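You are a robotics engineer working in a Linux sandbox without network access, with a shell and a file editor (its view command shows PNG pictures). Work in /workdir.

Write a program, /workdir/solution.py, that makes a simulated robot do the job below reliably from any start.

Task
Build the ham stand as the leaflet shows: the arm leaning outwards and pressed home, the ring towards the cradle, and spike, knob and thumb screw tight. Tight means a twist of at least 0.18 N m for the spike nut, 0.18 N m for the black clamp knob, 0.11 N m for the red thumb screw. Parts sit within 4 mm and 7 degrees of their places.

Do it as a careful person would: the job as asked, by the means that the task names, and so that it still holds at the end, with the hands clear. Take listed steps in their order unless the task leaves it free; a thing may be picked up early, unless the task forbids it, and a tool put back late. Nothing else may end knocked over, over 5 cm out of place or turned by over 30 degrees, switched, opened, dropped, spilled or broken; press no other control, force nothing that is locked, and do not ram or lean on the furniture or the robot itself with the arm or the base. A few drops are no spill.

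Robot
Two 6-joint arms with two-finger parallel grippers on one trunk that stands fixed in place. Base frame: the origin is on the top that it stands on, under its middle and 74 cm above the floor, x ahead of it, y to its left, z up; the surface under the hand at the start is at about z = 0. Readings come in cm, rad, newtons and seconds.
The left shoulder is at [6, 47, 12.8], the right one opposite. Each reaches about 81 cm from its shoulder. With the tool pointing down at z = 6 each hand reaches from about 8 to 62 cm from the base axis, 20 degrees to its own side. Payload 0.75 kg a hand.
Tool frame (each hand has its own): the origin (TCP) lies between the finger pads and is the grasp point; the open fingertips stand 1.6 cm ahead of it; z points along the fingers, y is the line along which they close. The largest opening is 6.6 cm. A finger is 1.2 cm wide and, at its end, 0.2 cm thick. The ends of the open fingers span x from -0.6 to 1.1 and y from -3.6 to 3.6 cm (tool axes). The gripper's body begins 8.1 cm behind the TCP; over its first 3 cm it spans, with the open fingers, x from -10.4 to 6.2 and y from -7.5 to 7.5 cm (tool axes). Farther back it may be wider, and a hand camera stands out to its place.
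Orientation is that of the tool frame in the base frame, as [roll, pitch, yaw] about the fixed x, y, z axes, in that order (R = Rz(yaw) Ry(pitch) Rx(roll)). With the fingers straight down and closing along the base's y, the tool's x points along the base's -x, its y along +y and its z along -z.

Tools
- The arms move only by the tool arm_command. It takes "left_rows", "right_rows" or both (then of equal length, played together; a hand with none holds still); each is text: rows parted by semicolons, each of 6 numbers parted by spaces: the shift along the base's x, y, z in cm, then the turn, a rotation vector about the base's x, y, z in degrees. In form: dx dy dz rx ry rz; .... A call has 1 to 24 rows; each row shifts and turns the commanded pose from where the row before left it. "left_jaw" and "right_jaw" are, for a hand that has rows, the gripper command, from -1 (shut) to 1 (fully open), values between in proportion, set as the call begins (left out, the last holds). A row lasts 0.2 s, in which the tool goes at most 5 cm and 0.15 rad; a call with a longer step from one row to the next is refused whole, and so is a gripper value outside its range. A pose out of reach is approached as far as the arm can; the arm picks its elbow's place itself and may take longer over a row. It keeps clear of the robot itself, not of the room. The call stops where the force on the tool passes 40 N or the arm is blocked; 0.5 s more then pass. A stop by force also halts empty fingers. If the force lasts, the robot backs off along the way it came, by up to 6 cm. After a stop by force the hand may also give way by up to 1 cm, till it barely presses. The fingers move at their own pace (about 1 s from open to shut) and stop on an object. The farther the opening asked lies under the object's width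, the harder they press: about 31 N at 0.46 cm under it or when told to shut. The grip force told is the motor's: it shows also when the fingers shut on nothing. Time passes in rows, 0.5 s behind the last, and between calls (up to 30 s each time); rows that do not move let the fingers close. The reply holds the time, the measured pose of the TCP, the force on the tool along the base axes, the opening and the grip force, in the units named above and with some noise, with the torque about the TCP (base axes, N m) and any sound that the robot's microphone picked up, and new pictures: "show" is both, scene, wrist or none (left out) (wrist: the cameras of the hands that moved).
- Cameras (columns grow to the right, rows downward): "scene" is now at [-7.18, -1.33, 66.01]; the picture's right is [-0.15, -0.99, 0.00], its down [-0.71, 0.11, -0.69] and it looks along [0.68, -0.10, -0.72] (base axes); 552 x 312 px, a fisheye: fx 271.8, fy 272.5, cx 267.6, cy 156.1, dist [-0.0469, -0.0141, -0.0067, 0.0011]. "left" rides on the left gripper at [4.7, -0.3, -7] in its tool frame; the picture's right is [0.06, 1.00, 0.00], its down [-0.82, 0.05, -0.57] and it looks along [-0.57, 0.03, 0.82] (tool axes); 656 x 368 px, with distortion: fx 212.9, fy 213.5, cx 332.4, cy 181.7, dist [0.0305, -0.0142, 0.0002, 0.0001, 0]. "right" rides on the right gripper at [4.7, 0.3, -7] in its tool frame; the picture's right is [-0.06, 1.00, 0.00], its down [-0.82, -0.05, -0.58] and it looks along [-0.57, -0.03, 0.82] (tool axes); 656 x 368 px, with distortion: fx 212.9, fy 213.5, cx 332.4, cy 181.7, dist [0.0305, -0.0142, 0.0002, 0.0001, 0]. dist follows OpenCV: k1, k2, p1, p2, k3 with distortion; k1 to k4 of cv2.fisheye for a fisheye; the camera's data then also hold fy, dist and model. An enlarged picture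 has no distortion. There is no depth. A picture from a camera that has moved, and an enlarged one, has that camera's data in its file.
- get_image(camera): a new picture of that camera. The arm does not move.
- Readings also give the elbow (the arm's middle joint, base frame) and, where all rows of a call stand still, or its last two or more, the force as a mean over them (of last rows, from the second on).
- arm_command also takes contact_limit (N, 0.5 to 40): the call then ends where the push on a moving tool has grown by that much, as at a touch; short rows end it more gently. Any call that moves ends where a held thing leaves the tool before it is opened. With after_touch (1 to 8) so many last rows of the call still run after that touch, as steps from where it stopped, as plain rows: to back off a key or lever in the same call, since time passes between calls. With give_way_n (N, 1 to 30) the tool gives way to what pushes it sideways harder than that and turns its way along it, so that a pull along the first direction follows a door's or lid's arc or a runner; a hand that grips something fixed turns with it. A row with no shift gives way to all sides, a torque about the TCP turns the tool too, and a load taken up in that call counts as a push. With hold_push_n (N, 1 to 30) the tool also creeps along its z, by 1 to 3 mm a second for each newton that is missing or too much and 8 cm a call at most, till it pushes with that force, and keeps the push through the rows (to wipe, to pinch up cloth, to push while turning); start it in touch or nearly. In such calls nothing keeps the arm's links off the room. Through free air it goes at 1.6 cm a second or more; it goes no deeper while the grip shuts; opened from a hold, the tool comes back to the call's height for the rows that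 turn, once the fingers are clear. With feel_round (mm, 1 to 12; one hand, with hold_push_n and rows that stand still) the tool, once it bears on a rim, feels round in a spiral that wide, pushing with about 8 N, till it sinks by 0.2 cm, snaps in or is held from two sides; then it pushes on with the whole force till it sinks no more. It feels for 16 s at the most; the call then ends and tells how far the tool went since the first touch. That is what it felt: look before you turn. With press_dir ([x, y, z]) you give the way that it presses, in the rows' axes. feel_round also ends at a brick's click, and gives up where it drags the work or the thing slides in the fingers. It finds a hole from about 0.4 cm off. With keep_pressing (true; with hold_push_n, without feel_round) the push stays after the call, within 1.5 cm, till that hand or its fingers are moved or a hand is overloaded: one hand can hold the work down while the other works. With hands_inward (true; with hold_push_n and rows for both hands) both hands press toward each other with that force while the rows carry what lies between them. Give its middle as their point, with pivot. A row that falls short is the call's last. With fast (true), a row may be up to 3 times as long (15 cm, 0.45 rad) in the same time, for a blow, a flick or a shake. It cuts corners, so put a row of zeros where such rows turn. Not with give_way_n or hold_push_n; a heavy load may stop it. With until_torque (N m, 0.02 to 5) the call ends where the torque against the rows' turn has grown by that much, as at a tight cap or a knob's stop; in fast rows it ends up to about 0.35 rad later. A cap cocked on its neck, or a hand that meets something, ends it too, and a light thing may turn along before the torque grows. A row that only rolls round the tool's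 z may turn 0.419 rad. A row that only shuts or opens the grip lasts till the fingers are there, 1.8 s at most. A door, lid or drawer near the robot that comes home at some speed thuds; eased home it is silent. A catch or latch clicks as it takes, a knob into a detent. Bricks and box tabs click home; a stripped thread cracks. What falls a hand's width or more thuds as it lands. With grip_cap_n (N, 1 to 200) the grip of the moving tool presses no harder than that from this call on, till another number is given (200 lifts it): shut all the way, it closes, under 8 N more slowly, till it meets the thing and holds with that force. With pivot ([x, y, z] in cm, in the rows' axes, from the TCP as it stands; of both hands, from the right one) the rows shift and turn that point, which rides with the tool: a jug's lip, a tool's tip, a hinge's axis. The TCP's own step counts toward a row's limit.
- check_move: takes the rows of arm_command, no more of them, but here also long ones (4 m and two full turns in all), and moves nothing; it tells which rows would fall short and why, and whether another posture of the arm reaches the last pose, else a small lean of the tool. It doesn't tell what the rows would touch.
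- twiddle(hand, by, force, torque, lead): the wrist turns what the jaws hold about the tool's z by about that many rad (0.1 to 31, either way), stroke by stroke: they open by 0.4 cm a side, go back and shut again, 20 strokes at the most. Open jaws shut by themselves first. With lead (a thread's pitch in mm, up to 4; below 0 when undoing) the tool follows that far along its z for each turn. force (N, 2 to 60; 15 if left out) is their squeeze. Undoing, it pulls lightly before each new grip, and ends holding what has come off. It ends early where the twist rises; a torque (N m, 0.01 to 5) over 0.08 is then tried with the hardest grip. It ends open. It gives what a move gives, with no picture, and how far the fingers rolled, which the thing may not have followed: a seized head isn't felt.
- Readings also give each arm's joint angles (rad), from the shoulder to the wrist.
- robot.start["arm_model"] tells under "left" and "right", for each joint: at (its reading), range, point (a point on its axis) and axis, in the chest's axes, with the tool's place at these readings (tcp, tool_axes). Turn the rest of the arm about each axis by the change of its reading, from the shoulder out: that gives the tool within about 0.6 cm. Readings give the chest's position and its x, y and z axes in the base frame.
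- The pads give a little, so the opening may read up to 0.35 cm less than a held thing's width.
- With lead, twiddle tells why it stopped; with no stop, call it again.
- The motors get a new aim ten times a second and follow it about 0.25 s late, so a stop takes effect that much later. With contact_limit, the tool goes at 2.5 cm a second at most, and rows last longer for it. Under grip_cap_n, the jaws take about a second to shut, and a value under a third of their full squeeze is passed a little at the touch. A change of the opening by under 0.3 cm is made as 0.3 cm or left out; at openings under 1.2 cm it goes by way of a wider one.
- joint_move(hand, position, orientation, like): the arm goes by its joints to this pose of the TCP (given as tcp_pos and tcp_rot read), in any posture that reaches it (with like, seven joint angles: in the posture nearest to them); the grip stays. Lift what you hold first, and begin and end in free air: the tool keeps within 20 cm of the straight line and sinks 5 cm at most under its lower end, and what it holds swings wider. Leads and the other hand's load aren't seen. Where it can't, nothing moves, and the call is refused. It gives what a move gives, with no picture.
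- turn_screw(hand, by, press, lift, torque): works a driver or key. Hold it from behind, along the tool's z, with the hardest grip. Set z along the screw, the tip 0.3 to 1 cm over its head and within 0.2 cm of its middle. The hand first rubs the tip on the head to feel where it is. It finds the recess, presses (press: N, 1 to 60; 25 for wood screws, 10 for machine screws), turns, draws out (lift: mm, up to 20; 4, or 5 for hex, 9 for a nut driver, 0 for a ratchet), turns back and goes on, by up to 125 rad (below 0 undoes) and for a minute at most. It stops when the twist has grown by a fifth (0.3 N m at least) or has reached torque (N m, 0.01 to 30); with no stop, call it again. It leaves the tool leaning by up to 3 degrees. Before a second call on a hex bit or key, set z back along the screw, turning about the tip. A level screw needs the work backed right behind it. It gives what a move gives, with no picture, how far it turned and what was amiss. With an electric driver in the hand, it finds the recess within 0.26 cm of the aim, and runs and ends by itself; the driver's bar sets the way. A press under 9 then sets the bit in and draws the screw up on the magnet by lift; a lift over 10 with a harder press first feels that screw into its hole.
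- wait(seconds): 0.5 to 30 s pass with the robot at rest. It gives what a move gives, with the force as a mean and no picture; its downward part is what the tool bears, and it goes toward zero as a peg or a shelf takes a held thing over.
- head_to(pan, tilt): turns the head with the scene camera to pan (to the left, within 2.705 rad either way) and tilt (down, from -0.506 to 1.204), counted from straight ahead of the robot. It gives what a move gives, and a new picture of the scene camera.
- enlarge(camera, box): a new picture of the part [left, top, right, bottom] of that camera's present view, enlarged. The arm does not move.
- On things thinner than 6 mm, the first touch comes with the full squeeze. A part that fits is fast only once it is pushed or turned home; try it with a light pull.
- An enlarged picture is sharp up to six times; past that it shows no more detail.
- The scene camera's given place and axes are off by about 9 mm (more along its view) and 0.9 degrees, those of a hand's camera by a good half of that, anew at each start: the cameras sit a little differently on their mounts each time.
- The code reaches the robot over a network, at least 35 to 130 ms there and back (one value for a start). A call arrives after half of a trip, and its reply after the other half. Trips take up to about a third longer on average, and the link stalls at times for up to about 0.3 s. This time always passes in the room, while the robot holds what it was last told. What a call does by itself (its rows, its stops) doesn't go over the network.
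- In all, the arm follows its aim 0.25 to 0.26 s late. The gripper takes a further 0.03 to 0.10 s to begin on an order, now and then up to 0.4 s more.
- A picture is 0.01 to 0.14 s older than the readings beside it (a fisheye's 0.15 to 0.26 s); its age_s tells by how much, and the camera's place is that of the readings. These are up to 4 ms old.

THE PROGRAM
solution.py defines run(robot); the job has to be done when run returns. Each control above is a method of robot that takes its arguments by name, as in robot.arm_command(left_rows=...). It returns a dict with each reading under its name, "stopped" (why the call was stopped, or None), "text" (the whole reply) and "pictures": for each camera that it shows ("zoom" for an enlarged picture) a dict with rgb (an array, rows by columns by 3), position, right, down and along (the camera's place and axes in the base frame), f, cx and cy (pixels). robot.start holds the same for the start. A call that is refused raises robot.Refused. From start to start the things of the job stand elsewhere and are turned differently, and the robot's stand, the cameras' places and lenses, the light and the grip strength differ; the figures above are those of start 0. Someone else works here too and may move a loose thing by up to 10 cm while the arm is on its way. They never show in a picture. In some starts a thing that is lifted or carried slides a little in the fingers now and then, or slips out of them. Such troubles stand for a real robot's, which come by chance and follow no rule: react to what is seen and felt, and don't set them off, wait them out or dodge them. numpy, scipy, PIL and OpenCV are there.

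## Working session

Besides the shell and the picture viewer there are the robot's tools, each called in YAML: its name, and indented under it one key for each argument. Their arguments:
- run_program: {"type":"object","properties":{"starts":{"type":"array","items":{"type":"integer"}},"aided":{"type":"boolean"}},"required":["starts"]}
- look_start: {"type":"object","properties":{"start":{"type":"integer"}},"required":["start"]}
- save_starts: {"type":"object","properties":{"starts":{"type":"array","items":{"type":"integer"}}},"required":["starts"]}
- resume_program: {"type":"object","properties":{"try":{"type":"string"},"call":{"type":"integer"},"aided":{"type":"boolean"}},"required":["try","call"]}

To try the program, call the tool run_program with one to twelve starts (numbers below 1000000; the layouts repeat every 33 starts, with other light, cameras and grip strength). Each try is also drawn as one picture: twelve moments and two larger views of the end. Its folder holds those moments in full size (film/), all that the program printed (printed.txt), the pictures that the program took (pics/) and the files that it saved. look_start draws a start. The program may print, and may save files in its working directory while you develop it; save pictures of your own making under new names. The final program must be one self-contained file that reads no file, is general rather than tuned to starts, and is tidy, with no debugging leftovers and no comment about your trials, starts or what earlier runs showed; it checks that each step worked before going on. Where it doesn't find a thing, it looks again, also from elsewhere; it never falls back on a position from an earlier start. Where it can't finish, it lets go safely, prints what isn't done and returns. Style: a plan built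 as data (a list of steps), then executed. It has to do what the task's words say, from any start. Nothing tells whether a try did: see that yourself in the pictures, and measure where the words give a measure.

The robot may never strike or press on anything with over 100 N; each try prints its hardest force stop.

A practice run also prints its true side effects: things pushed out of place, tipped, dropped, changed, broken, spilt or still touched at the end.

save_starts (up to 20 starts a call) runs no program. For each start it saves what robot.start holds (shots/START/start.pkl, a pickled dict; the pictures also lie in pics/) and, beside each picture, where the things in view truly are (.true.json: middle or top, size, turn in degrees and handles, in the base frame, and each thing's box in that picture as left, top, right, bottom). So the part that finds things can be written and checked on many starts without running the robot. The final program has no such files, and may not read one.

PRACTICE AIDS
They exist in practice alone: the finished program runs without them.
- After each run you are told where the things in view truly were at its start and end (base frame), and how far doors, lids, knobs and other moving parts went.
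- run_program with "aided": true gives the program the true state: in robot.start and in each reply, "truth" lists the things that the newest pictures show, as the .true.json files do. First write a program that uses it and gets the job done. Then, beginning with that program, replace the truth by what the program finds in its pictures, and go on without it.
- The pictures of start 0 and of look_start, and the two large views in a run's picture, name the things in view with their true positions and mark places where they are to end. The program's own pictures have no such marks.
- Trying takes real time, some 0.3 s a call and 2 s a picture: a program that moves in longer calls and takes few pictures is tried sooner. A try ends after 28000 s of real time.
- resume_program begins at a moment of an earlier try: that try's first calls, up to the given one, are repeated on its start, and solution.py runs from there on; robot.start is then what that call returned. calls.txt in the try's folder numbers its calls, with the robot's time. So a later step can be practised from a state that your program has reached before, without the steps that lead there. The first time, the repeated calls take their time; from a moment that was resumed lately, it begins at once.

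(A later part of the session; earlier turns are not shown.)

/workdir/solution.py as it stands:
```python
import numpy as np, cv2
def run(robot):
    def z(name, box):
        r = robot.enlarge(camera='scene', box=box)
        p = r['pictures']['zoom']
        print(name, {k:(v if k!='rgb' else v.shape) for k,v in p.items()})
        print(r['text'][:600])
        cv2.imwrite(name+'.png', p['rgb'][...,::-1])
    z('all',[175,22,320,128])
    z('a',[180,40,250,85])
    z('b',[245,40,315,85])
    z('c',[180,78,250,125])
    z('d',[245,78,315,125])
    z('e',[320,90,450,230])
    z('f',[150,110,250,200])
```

run_program:
  starts: [11]
  aided: true

```text
start 11: the program ran to its end; ended at 1 s after 7 calls; force stops 0; side effects: none; picture: runs/003_start11/film.png
truly, at the start (base frame, cm): slate stand base middle [36.0, -15.0, 3.3], turned -90.0 degrees; steel drip dish middle [44.0, 14.0, 1.0], turned -90.0 degrees; black spacer middle [16.0, -1.6, 1.0], turned -162.0 degrees; steel ham cradle middle [12.5, 15.8, 2.1], turned -100.0 degrees; hoof ring middle [18.3, -24.8, 4.3], turned 43.0 degrees; thick brass washer middle [16.9, -55.8, 0.5], turned -152.0 degrees; spike nut middle [34.7, 14.2, 1.3], turned 48.0 degrees; wooden stand arm middle [29.7, -44.3, 1.7], turned -130.0 degrees; black clamp knob middle [45.4, -58.2, 1.4], turned 150.0 degrees; red thumb screw middle [33.0, -56.0, 0.9], turned -98.0 degrees; small parts holder middle [44.5, -45.0, 1.2], turned -180.0 degrees
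truly, at the end (base frame, cm): slate stand base middle [36.0, -15.0, 3.3], turned -90.0 degrees; steel drip dish middle [44.0, 14.0, 1.0], turned -90.0 degrees; black spacer middle [16.0, -1.6, 1.0], turned -162.0 degrees; steel ham cradle middle [12.5, 15.8, 2.1], turned -100.0 degrees; hoof ring middle [18.3, -24.8, 4.3], turned 43.0 degrees; thick brass washer middle [16.9, -55.8, 0.5], turned -152.0 degrees; spike nut middle [34.7, 14.2, 1.3], turned 48.0 degrees; wooden stand arm middle [29.7, -44.3, 1.7], turned -130.0 degrees; black clamp knob middle [45.4, -58.2, 1.4], turned 150.0 degrees; red thumb screw middle [33.0, -56.0, 0.9], turned -98.0 degrees; small parts holder middle [44.5, -45.0, 1.2], turned -180.0 degrees
all {'position': array([-7.93, -1.45, 65.02]), 'right': array([-0.1767, -0.9843,  0.    ]), 'down': array([-0.7845,  0.1409, -0.6039]), 'along': array([ 0.5943, -0.1067, -0.7971]), 'f': 896.9, 'cx': 357.2, 'cy': 580.4, 'age_s': 0.2, 'rgb': (552, 552, 3)}
3.30 times; it has an f, cx and cy of its own
a {'position': array([-7.93, -1.45, 65.02]), 'right': array([-0.1767, -0.9843,  0.    ]), 'down': array([-0.7846,  0.1409, -0.6039]), 'along': array([ 0.5943, -0.1067, -0.7971]), 'f': 1858.7, 'cx': 675.9, 'cy': 972.4, 'age_s': 0.189, 'rgb': (552, 552, 3)}
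6.84 times; it has an f, cx and cy of its own
b {'position': array([-7.93, -1.45, 65.02]), 'right': array([-0.1767, -0.9843,  0.    ]), 'down': array([-0.7846,  0.1409, -0.6039]), 'along': array([ 0.5943, -0.1067, -0.7971]), 'f': 1970.4, 'cx': 176.9, 'cy': 998.2, 'age_s': 0.179, 'rgb': (552, 552, 3)}
7.25 times; it has an f, cx and cy of its own
c {'position': array([-7.93, -1.45, 65.02]), 'right': array([-0.1767, -0.9843,  0.    ]), 'down': array([-0.7845,  0.1409, -0.6039]), 'along': array([ 0.5943, -0.1067, -0.7971]), 'f': 1952.0, 'cx': 679.1, 'cy': 689.8, 'age_s': 0.192, 'rgb': (552, 552, 3)}
7.18 times; it has an f, cx and cy of its own
d {'position': array([-7.93, -1.45, 65.02]), 'right': array([-0.1767, -0.9843,  0.    ]), 'down': array([-0.7845,  0.1409, -0.6039]), 'along': array([ 0.5943, -0.1067, -0.7971]), 'f': 2055.2, 'cx': 177.0, 'cy': 701.5, 'age_s': 0.182, 'rgb': (552, 552, 3)}
7.56 times; it has an f, cx and cy of its own
e {'position': array([-7.93, -1.45, 65.02]), 'right': array([-0.1767, -0.9843,  0.    ]), 'down': array([-0.7845,  0.1409, -0.6039]), 'along': array([ 0.5943, -0.1067, -0.7971]), 'f': 831.5, 'cx': -162.7, 'cy': 259.5, 'age_s': 0.195, 'rgb': (552, 552, 3)}
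3.06 times; it has an f, cx and cy of its own
f {'position': array([-7.93, -1.45, 65.02]), 'right': array([-0.1767, -0.9843,  0.    ]), 'down': array([-0.7845,  0.1409, -0.6039]), 'along': array([ 0.5943, -0.1067, -0.7971]), 'f': 1351.6, 'cx': 639.2, 'cy': 281.9, 'age_s': 0.175, 'rgb': (552, 552, 3)}
4.97 times; it has an f, cx and cy of its own
```

```bash
cd /workdir; ls -R runs/003_start11; cat runs/003_start11/calls.txt; d=runs/003_start11; python3 -c "
import cv2,numpy as np,glob
d='$d'
import os
f=lambda n: cv2.imread(glob.glob(d+'/**/'+n+'.png',recursive=True)[0])
cv2.imwrite('tmp/l.png',np.vstack([np.hstack([f('a'),f('b'),f('all')]),np.hstack([f('c'),f('d'),f('e')])]))
"
```

```text
runs/003_start11:
a.png
all.png
b.png
c.png
calls.txt
d.png
e.png
f.png
film
film.png
pics
printed.txt
solution.py

runs/003_start11/film:
00_0s.png
01_0s.png
02_0s.png
03_0s.png
04_0s.png
05_0s.png
06_1s.png
07_1s.png
08_1s.png
09_1s.png
10_1s.png
11_1s.png

runs/003_start11/pics:
000_left.json
000_left.png
000_right.json
000_right.png
000_scene.json
000_scene.png
001_zoom.json
001_zoom.png
002_zoom.json
002_zoom.png
003_zoom.json
003_zoom.png
004_zoom.json
004_zoom.png
005_zoom.json
005_zoom.png
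006_zoom.json
006_zoom.png
007_zoom.json
007_zoom.png
1 0.1 s enlarge
2 0.1 s enlarge
3 0.2 s enlarge
4 0.3 s enlarge
5 0.4 s enlarge
6 0.5 s enlarge
7 0.6 s enlarge
```

View /workdir/tmp/l.png

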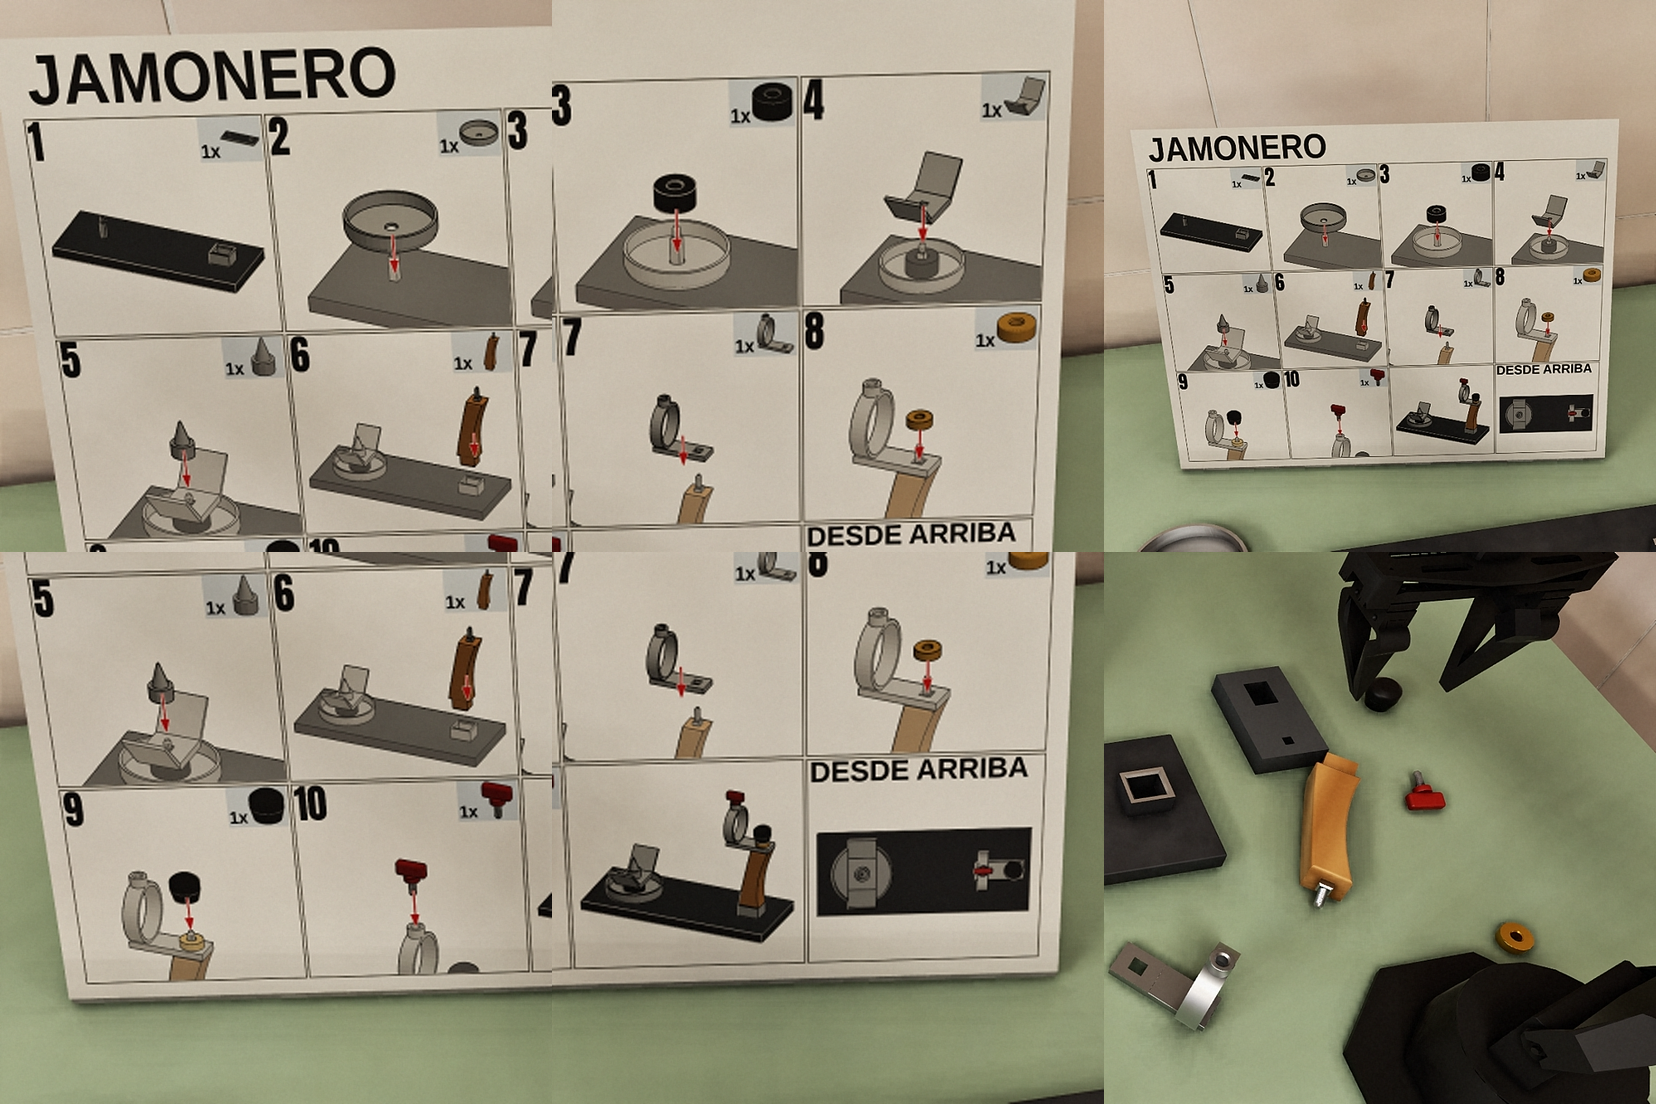

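View /workdir/runs/003_start11/film.png

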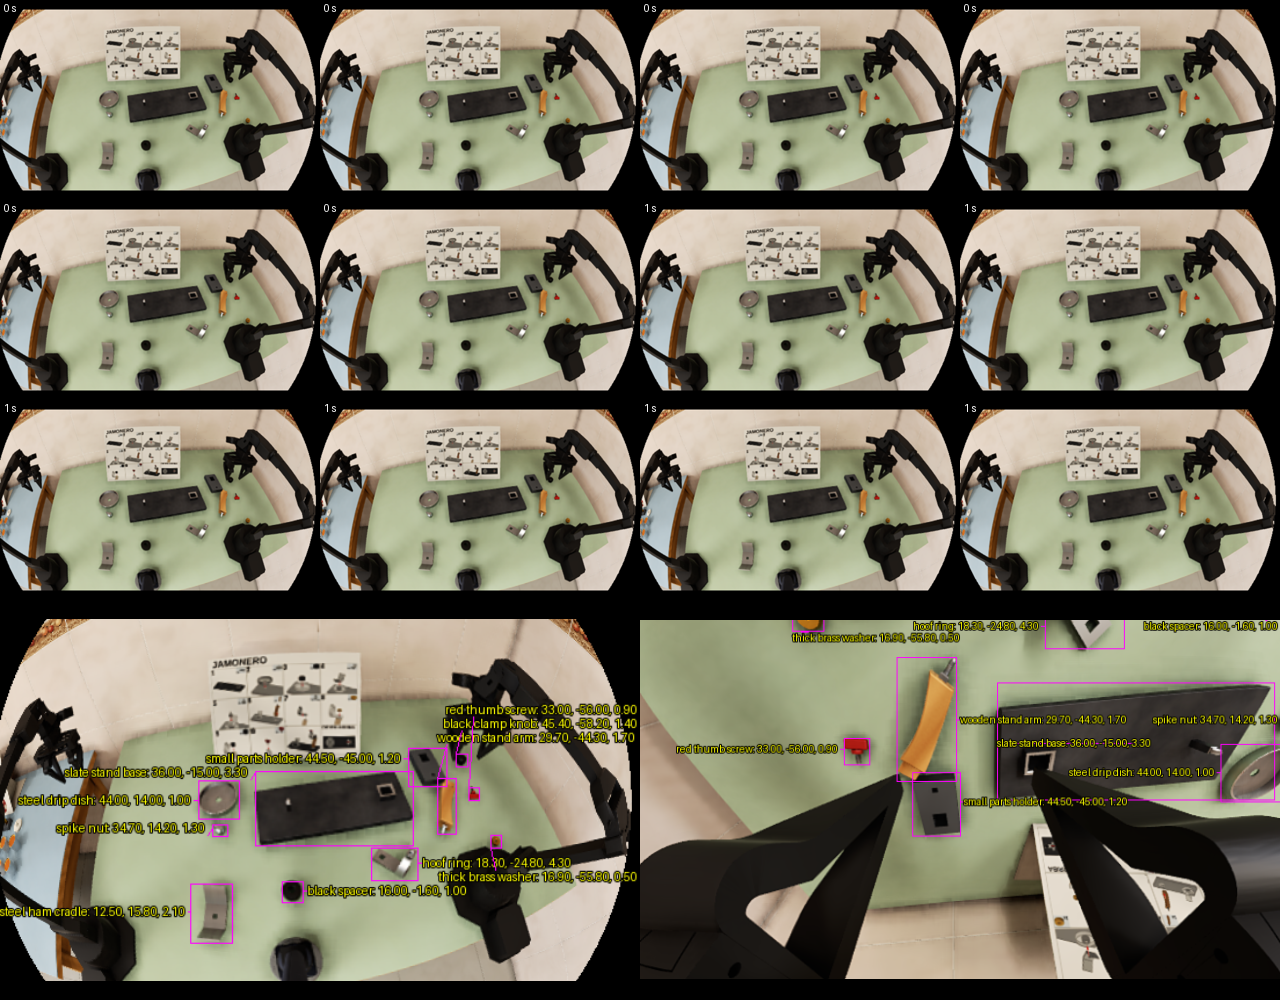

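```bash
cd /workdir; cat > dev/lay.py <<'E'
import json,pickle,numpy as np
from collections import defaultdict
T=defaultdict(dict)
for s in range(33):
    for c in ['scene','left','right']:
        for t in json.load(open(f'shots/{s}/pics/000_{c}.true.json'))['things']:
            T[s][t['name']]=t
L=np.array([6,47]);R=np.array([6,-47])
if __name__=='__main__':
  for s in range(33):
    b=T[s]['slate stand base'];c=np.array(b['centre'][:2]);a=np.radians(b['yaw']);u=np.array([np.cos(a),np.sin(a)])
    st=c-12*u;so=c+14*u
    d=lambda p:'%2.0f/%2.0f'%(np.linalg.norm(p-L),np.linalg.norm(p-R))
    print('%2d'%s,'yaw%5.0f'%b['yaw'],'stud',st.round().astype(int),d(st),'sock',so.round().astype(int),d(so),'|',' '.join(n.split()[-1][:4]+' '+d(np.array(t['centre'][:2])) for n,t in sorted(T[s].items(),key=lambda x:x[0].split()[-1]) if n not in('slate stand base','leaflet')))
  for n in T[0]:
    P=np.array([T[s][n]['centre'] for s in range(33) if n in T[s]])
    print(n,P.min(0),P.max(0),{tuple(T[s][n]['size'])+(T[s][n]['tilt'],) for s in range(33) if n in T[s]})
E
python3 dev/lay.py
```

```text
 0 yaw  -90 stud [31 12] 43/64 sock [ 31 -14] 66/41 | arm 77/24 crad 27/67 dish 33/84 hold 84/38 knob 93/31 nut 36/98 ring 99/46 scre 54/40 spac 23/93 wash 78/57
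 1 yaw  -90 stud [36 -3] 58/53 sock [ 36 -29] 82/35 | arm 112/24 crad 63/34 dish 41/69 hold 100/39 knob 72/24 nut 64/63 ring 90/16 scre 104/56 spac 52/87 wash 81/23
 2 yaw   98 stud [36 -7] 62/50 sock [33 19] 39/71 | arm 70/24 crad 29/102 dish 46/92 hold 79/40 knob 47/49 nut 29/65 ring 92/25 scre 75/29 spac 33/87 wash 55/40
 3 yaw   96 stud [ 45 -16] 74/50 sock [42 10] 52/67 | arm 101/41 crad 34/60 dish 45/85 hold 91/40 knob 57/50 nut 33/67 ring 72/28 scre 95/14 spac 16/86 wash 62/41
 4 yaw  -90 stud [36  7] 50/62 sock [ 36 -19] 72/41 | arm 106/34 crad 26/79 dish 41/80 hold 89/41 knob 64/31 nut 54/86 ring 86/23 scre 96/33 spac 55/101 wash 94/54
 5 yaw  -85 stud [34  1] 54/55 sock [ 36 -25] 78/37 | arm 69/28 crad 49/47 dish 36/78 hold 93/34 knob 91/16 nut 29/91 ring 107/25 scre 103/33 spac 52/81 wash 108/39
 6 yaw   93 stud [27 -4] 55/48 sock [26 22] 32/72 | arm 80/43 crad 19/88 dish 51/80 hold 91/40 knob 81/25 nut 49/92 ring 70/32 scre 93/28 spac 58/61 wash 91/17
 7 yaw  -90 stud [36 -3] 58/53 sock [ 36 -29] 82/35 | arm 110/29 crad 28/68 dish 40/68 hold 100/39 knob 82/53 nut 54/77 ring 79/19 scre 111/43 spac 44/93 wash 100/21
 8 yaw  -90 stud [26 12] 40/62 sock [ 26 -14] 64/39 | arm 66/49 crad 28/67 dish 32/82 hold 82/33 knob 89/44 nut 45/85 ring 97/16 scre 81/45 spac 26/95 wash 72/24
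 9 yaw  -91 stud [34 19] 40/72 sock [34 -7] 61/49 | arm 91/34 crad 18/82 dish 39/57 hold 79/40 knob 85/23 nut 27/106 ring 65/32 scre 76/19 spac 28/67 wash 80/60
10 yaw  143 stud [35 -2] 57/54 sock [14 14] 34/61 | arm 86/17 crad 21/82 dish 38/96 hold 82/44 knob 89/38 nut 28/85 ring 70/30 scre 67/40 spac 24/97 wash 97/42
11 yaw  -90 stud [36 -3] 58/53 sock [ 36 -29] 82/35 | arm 94/24 crad 32/63 dish 50/72 hold 100/39 knob 112/41 nut 44/68 ring 73/25 scre 106/28 spac 50/46 wash 103/14
12 yaw   32 stud [17 -6] 54/43 sock [39  8] 51/64 | arm 79/49 crad 20/75 dish 22/98 hold 86/42 knob 76/39 nut 43/78 ring 97/32 scre 81/17 spac 34/72 wash 79/28
13 yaw  -90 stud [31  7] 47/60 sock [ 31 -19] 71/38 | arm 71/53 crad 53/41 dish 43/78 hold 89/36 knob 79/23 nut 29/70 ring 77/18 scre 98/14 spac 28/88 wash 84/42
14 yaw  -25 stud [18 -1] 49/48 sock [ 41 -12] 69/50 | arm 109/40 crad 34/69 dish 50/75 hold 91/40 knob 76/33 nut 38/95 ring 75/24 scre 83/45 spac 18/80 wash 82/33
15 yaw  -90 stud [36  7] 50/62 sock [ 36 -19] 72/41 | arm 79/17 crad 27/69 dish 51/82 hold 91/40 knob 90/25 nut 23/84 ring 64/32 scre 99/31 spac 47/53 wash 69/61
16 yaw   78 stud [22 -4] 54/45 sock [27 21] 33/71 | arm 74/45 crad 49/109 dish 52/95 hold 82/44 knob 58/60 nut 38/93 ring 70/31 scre 66/57 spac 54/73 wash 85/20
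17 yaw    0 stud [19 -2] 51/47 sock [45 -2] 63/59 | arm 89/31 crad 24/88 dish 56/93 hold 82/44 knob 88/18 nut 43/94 ring 70/30 scre 88/41 spac 35/90 wash 93/42
18 yaw  -90 stud [36 12] 46/66 sock [ 36 -14] 68/45 | arm 75/54 crad 27/97 dish 53/94 hold 86/42 knob 77/28 nut 56/107 ring 91/22 scre 93/36 spac 37/58 wash 99/55
19 yaw   79 stud [33 -9] 62/47 sock [38 17] 44/72 | arm 90/35 crad 30/65 dish 49/98 hold 79/40 knob 70/30 nut 26/76 ring 70/24 scre 55/41 spac 15/92 wash 96/22
20 yaw  -90 stud [26 17] 36/67 sock [26 -9] 59/43 | arm 79/46 crad 19/84 dish 45/93 hold 77/36 knob 52/43 nut 27/103 ring 79/17 scre 67/49 spac 29/91 wash 61/55
21 yaw  -10 stud [15 -7] 55/41 sock [ 41 -12] 69/50 | arm 96/27 crad 33/62 dish 37/91 hold 93/34 knob 77/26 nut 24/73 ring 100/48 scre 85/42 spac 41/73 wash 107/16
22 yaw  -33 stud [20 11] 38/60 sock [41 -3] 61/56 | arm 98/38 crad 20/81 dish 49/97 hold 82/44 knob 88/25 nut 35/102 ring 70/28 scre 73/37 spac 24/98 wash 89/17
23 yaw -165 stud [39 -1] 58/56 sock [14 -8] 56/40 | arm 110/37 crad 34/68 dish 46/83 hold 91/40 knob 86/29 nut 36/80 ring 86/19 scre 77/32 spac 35/89 wash 104/30
24 yaw  -90 stud [26 17] 36/67 sock [26 -9] 59/43 | arm 54/62 crad 29/65 dish 37/107 hold 77/36 knob 64/50 nut 25/85 ring 76/20 scre 89/37 spac 16/81 wash 66/30
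25 yaw  -90 stud [36  7] 50/62 sock [ 36 -19] 72/41 | arm 81/30 crad 28/69 dish 54/93 hold 91/40 knob 96/31 nut 63/69 ring 109/41 scre 83/14 spac 34/71 wash 101/52
26 yaw  145 stud [ 36 -19] 72/41 sock [15 -4] 52/44 | arm 104/51 crad 36/62 dish 57/91 hold 100/39 knob 81/17 nut 48/74 ring 87/27 scre 89/37 spac 29/74 wash 115/35
27 yaw   26 stud [ 17 -11] 60/37 sock [41  0] 59/58 | arm 104/29 crad 26/71 dish 36/73 hold 91/40 knob 108/52 nut 57/77 ring 78/29 scre 88/29 spac 35/85 wash 100/29
28 yaw  -95 stud [22  9] 41/59 sock [ 20 -17] 65/34 | arm 66/56 crad 25/77 dish 44/76 hold 91/40 knob 81/29 nut 34/89 ring 93/22 scre 83/52 spac 45/97 wash 106/34
29 yaw  -90 stud [26 17] 36/67 sock [26 -9] 59/43 | arm 79/25 crad 43/84 dish 35/103 hold 77/36 knob 72/44 nut 28/88 ring 90/46 scre 80/22 spac 15/81 wash 48/48
30 yaw    0 stud [ 20 -12] 61/37 sock [ 46 -12] 71/53 | arm 61/63 crad 47/54 dish 56/93 hold 86/42 knob 78/23 nut 31/76 ring 79/31 scre 94/38 spac 33/86 wash 99/29
31 yaw  -90 stud [36 17] 42/71 sock [36 -9] 64/48 | arm 88/39 crad 19/82 dish 43/94 hold 82/44 knob 81/29 nut 54/75 ring 59/41 scre 77/49 spac 32/68 wash 68/59
32 yaw  -90 stud [36 17] 42/71 sock [36 -9] 64/48 | arm 89/61 crad 37/60 dish 19/79 hold 82/44 knob 76/22 nut 21/90 ring 75/31 scre 93/48 spac 32/106 wash 52/49
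slate stand base [ 21.3 -15.    3.3] [43.6  8.1  3.3] {(38.0, 15.0, 6.5, 0)}
steel drip dish [16.   8.9  1. ] [59.5 53.6  1. ] {(10.9, 10.9, 1.9, 0)}
black spacer [ 7.1 -1.6  1. ] [60.3 54.2  1. ] {(4.2, 4.2, 2.0, 0)}
steel ham cradle [  0.5 -15.1   2.1] [55.  50.5  2.1] {(5.0, 12.4, 4.2, 0)}
hoof ring [  8.4 -57.8   4.3] [54.  -9.6  4.3] {(8.7, 7.0, 8.6, 0)}
thick brass washer [ 12.1 -64.2   0.5] [59.9 -0.1  0.5] {(2.7, 2.7, 0.9, 0)}
spike nut [ 7.  -0.3  1.3] [61.6 55.5  1.3] {(2.6, 2.6, 4.0, 90)}
wooden stand arm [  8.1 -64.    1.7] [61.5  5.1  2.1] {(6.4, 3.4, 17.2, 90), (6.4, 3.4, 17.2, 80)}
black clamp knob [ 11.9 -58.2   1.4] [58.1  1.1  1.4] {(3.4, 3.4, 2.8, 0)}
red thumb screw [ 10.  -56.    0.9] [61.7 -5.6  0.9] {(3.4, 1.7, 4.0, 102)}
small parts holder [ 34.5 -45.    1.2] [ 44.8 -25.    1.2] {(12.0, 7.0, 2.4, 0)}
leaflet [ 55.2 -21.9  13.3] [67.  16.3 13.3] {(42.0, 19.3, 26.5, 0)}
```

View /workdir/tmp/m1.png

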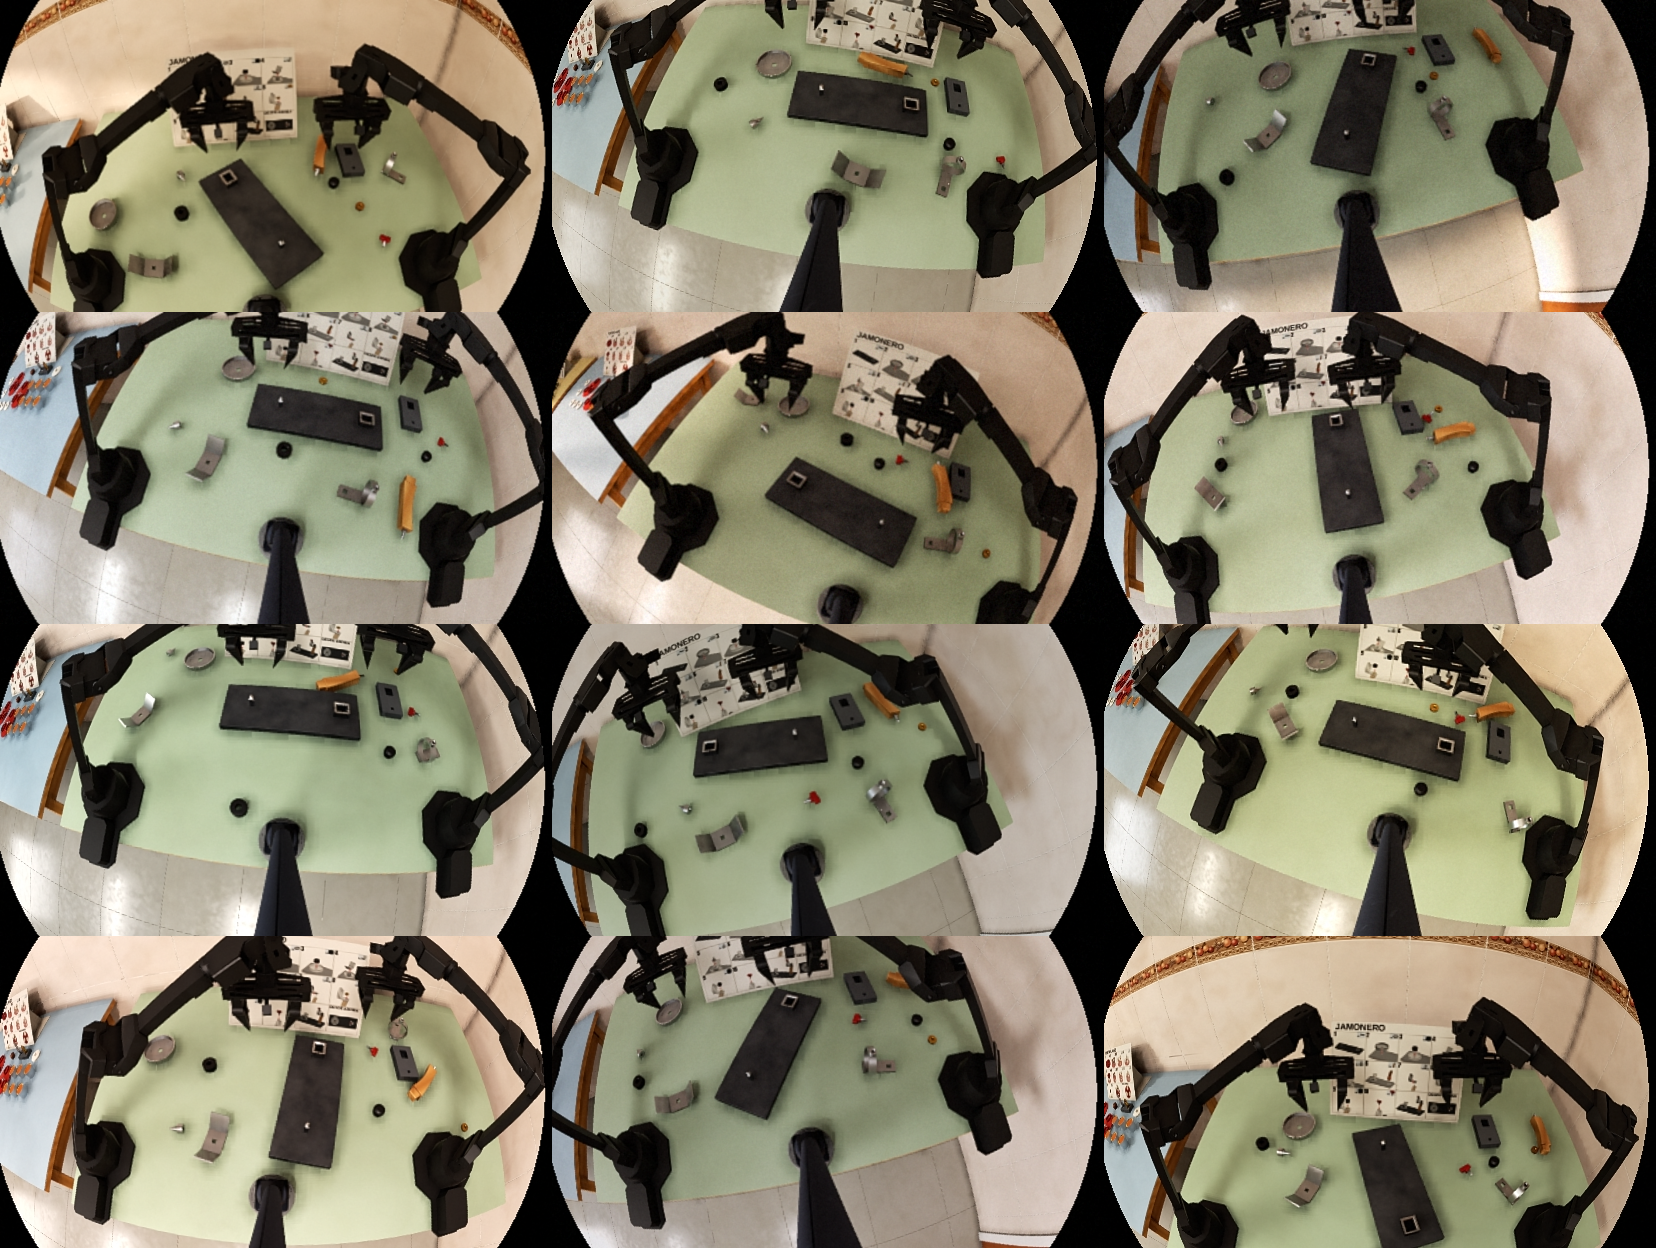

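```bash
cd /workdir
cat > dev/lib0.py <<'E'
import numpy as np, cv2, pickle, time
from scipy.spatial.transform import Rotation as Rot
np.set_printoptions(precision=2, suppress=True, linewidth=200)
def rpy(v): return Rot.from_euler('xyz', v).as_matrix()
def rv(v): return Rot.from_rotvec(v).as_matrix()
def logm(R): return Rot.from_matrix(R).as_rotvec()
def down(yaw, tilt=0):
    """tool down; yaw = direction of tool x (camera side), deg; tilt about tool y"""
    a=np.radians(yaw); x=np.array([np.cos(a),np.sin(a),0]); z=np.array([0,0,-1.]); y=np.cross(z,x)
    return np.c_[x,y,z]@rv([0,np.radians(tilt),0])
class Bot:
    def __init__(s, robot):
        s.r=robot; s.last=robot.start; s.log=[]
        s.cmd={h:s.pose(h) for h in('left','right')}
    def pose(s,h): return np.array(s.last[h+'_tcp_pos']), rpy(s.last[h+'_tcp_rot'])
    def call(s,name,**kw):
        r=getattr(s.r,name)(**kw)
        if 'left_tcp_pos' in r: s.last=r
        s.log.append((name,kw,r,{h:(p.copy(),R.copy()) for h,(p,R) in s.cmd.items()}))
        return r
    def go(s,h,p=None,R=None,step=3.0,astep=0.13,hold=0,jaw=None,**kw):
        p0,R0=s.cmd[h]
        p=p0 if p is None else np.array(p,float); R=R0 if R is None else R
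        d=p-p0; w=logm(R@R0.T)
        n=int(max(1,np.ceil(np.linalg.norm(d)/step),np.ceil(np.linalg.norm(w)/astep)))
        rows=[np.r_[d/n,np.degrees(w)/n]]*n+[np.zeros(6)]*hold
        if jaw is not None: kw[h+'_jaw']=jaw
        s.cmd[h]=(p,R)
        for i in range(0,len(rows),24):
            r=s.call('arm_command',**{h+'_rows':';'.join(' '.join('%.4f'%v for v in q) for q in rows[i:i+24])},**kw)
            if r['stopped']: print('STOP',r['stopped']); break
        return r
    def show(s,h,tag=''):
        p,R=s.pose(h);c,Rc=s.cmd[h]
        print(tag,'t%.1f'%s.last['clock'],'p',p,'err',p-c,'rot',np.degrees(logm(R@Rc.T)).round(1),'F',np.array(s.last[h+'_force']),'op',s.last[h+'_opening'],s.last[h+'_gripper_force'])
    def save(s,n='log.pkl'): pickle.dump(s.log,open(n,'wb'))
def proj(pic,P):
    P=np.atleast_2d(P)-pic['position']; X=P@np.c_[pic['right'],pic['down'],pic['along']]
    K=np.array([[pic['f'],0,pic['cx']],[0,pic.get('fy',pic['f']),pic['cy']],[0,0,1.]])
    if pic.get('model')=='fisheye': return cv2.fisheye.projectPoints(X[None],np.zeros(3),np.zeros(3),K,np.array(pic['dist']))[0][0]
    return cv2.projectPoints(X,np.zeros(3),np.zeros(3),K,np.array(pic.get('dist',np.zeros(5)),float))[0][:,0]
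E
cat > dev/e1.py <<'E'
def run(robot):
    import os,sys
    print(os.getcwd(), os.path.exists('/workdir/dev/lib0.py'))
    b=Bot(robot); h='right'
    print(robot.start['truth'][0])
    r=b.go(h,[33,-22,16],down(180)); b.show(h,'a'); print(r['text']); print(r.keys())
    r=b.call('wait',seconds=1); b.show(h,'wait')
    b.go(h); b.show(h,'zero')
    for ax in range(3):
        for st in [.1]*6+[-.1]*10+[.5,.5,-.5,-.5,2,-2]:
            d=np.zeros(3);d[ax]=st
            b.go(h,b.cmd[h][0]+d); b.show(h,'%d %+.1f'%(ax,st))
    b.save()
E
cat dev/lib0.py dev/e1.py > solution.py
```

```text
(no output)
```

run_program:
  starts: [0]
  aided: true

```text
start 0: the program ran to its end; ended at 54 s after 69 calls; force stops 0; side effects: none; picture: runs/004_start0/film.png
truly, at the start (base frame, cm): slate stand base middle [31.0, 0.0, 3.3], turned -90.0 degrees; steel drip dish middle [35.4, 31.3, 1.0], turned -131.0 degrees; black spacer middle [29.0, 43.5, 1.0], turned 88.0 degrees; steel ham cradle middle [5.4, 19.6, 2.1], turned -51.0 degrees; hoof ring middle [51.5, -40.6, 4.3], turned 94.0 degrees; thick brass washer middle [53.7, -15.0, 0.5], turned 120.0 degrees; spike nut middle [42.1, 44.1, 1.3], turned 69.0 degrees; wooden stand arm middle [21.5, -28.4, 1.7], turned 171.0 degrees; black clamp knob middle [36.4, -41.1, 1.4], turned 52.0 degrees; red thumb screw middle [10.0, -6.7, 0.9], turned 0.0 degrees; small parts holder middle [39.5, -30.0, 1.2], turned 180.0 degrees; leaflet middle [56.7, 10.4, 13.3], turned -86.0 degrees
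truly, at the end (base frame, cm): slate stand base middle [31.0, 0.0, 3.3], turned -90.0 degrees; steel drip dish middle [35.4, 31.3, 1.0], turned -131.0 degrees; black spacer middle [29.0, 43.5, 1.0], turned 88.0 degrees; steel ham cradle middle [5.4, 19.6, 2.1], turned -51.0 degrees; hoof ring middle [51.5, -40.6, 4.3], turned 94.0 degrees; thick brass washer middle [53.7, -15.0, 0.5], turned 120.0 degrees; spike nut middle [42.1, 44.1, 1.3], turned 69.0 degrees; wooden stand arm middle [21.5, -28.4, 1.7], turned 171.0 degrees; black clamp knob middle [36.4, -41.1, 1.4], turned 52.0 degrees; red thumb screw middle [10.0, -6.7, 0.9], turned 0.0 degrees; small parts holder middle [39.5, -30.0, 1.2], turned 180.0 degrees; leaflet middle [56.7, 10.4, 13.3], turned -86.0 degrees
] rot [-0.3  0.4  0.1] F [8.  7.8 2.5] op 6.6 0.0
2 +0.1 t38.1 p [ 32.52 -22.39  15.84] err [-0.08  0.01 -0.26] rot [-0.3  0.4  0.2] F [ 6.5  6.6 -0.3] op 6.6 0.0
2 +0.1 t38.9 p [ 32.5  -22.4   15.87] err [-0.1   0.   -0.33] rot [-0.3  0.4  0.2] F [ 4.9  5.2 -2.1] op 6.6 0.0
2 +0.1 t39.7 p [ 32.5  -22.39  15.83] err [-0.1   0.01 -0.47] rot [-0.4  0.5  0.2] F [ 2.4  2.8 -3.5] op 6.6 0.0
2 +0.1 t40.5 p [ 32.41 -22.48  15.87] err [-0.19 -0.08 -0.53] rot [-0.6  0.7  0.3] F [ 0.9  1.7 -6.1] op 6.6 0.0
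2 +0.1 t41.2 p [ 32.41 -22.48  15.87] err [-0.19 -0.08 -0.63] rot [-0.6  0.7  0.3] F [-0.4  1.8 -6.3] op 6.6 0.0
2 +0.1 t42.0 p [ 32.42 -22.47  16.09] err [-0.18 -0.07 -0.51] rot [-0.6  0.7  0.3] F [ 0.7  1.6 -6.8] op 6.6 0.0
2 -0.1 t42.8 p [ 32.43 -22.48  16.13] err [-0.17 -0.08 -0.37] rot [-0.5  0.6  0.3] F [ 2.9  2.6 -2.5] op 6.6 0.1
2 -0.1 t43.5 p [ 32.45 -22.46  16.13] err [-0.15 -0.06 -0.27] rot [-0.5  0.6  0.3] F [ 3.3  2.6 -1.4] op 6.6 0.0
2 -0.1 t44.3 p [ 32.49 -22.42  16.14] err [-0.11 -0.02 -0.16] rot [-0.4  0.4  0.3] F [ 5.6  5.6 -0.1] op 6.6 0.1
2 -0.1 t45.1 p [ 32.53 -22.37  16.14] err [-0.07  0.03 -0.06] rot [-0.2  0.3  0.3] F [7.2 6.2 1.5] op 6.6 0.1
2 -0.1 t45.8 p [ 32.53 -22.37  16.14] err [-0.07  0.03  0.04] rot [-0.2  0.3  0.3] F [6.2 6.1 3. ] op 6.6 0.0
2 -0.1 t46.6 p [ 32.57 -22.37  16.03] err [-0.03  0.03  0.03] rot [-0.2  0.2  0.3] F [6.8 6.8 2.4] op 6.6 0.0
2 -0.1 t47.4 p [ 32.57 -22.37  16.01] err [-0.03  0.03  0.11] rot [-0.1  0.2  0.3] F [6.5 5.9 2.6] op 6.6 0.0
2 -0.1 t48.1 p [ 32.56 -22.36  15.93] err [-0.04  0.04  0.13] rot [-0.1  0.1  0.3] F [5.9 6.  1.6] op 6.6 0.1
2 -0.1 t48.9 p [ 32.58 -22.38  15.83] err [-0.02  0.02  0.13] rot [-0.1  0.1  0.3] F [5.3 5.2 2.2] op 6.6 0.0
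2 -0.1 t49.7 p [ 32.57 -22.38  15.73] err [-0.03  0.02  0.13] rot [0.  0.  0.3] F [4.8 4.8 3.6] op 6.6 0.0
2 +0.5 t50.5 p [ 32.39 -22.51  15.69] err [-0.21 -0.11 -0.41] rot [-0.4  0.5  0.3] F [ 0.1  1.3 -4.7] op 6.6 0.1
2 +0.5 t51.2 p [ 32.45 -22.51  16.12] err [-0.15 -0.11 -0.48] rot [-0.5  0.6  0.3] F [ 0.4  0.2 -6.3] op 6.6 0.0
2 -0.5 t52.0 p [ 32.55 -22.4   16.12] err [-0.05  0.    0.02] rot [-0.2  0.3  0.3] F [6.1 6.9 1.3] op 6.6 0.1
2 -0.5 t52.8 p [ 32.55 -22.41  15.76] err [-0.05 -0.01  0.16] rot [-0.1  0.1  0.3] F [6.  5.4 2. ] op 6.6 0.0
2 +2.0 t53.5 p [ 32.38 -22.56  17.07] err [-0.22 -0.16 -0.53] rot [-0.6  0.7  0.3] F [ 0.4  1.5 -6. ] op 6.6 0.1
2 -2.0 t54.3 p [ 32.44 -22.5   15.84] err [-0.16 -0.1   0.24] rot [0.1 0.  0.3] F [5.2 4.3 1.5] op 6.6 0.1
```

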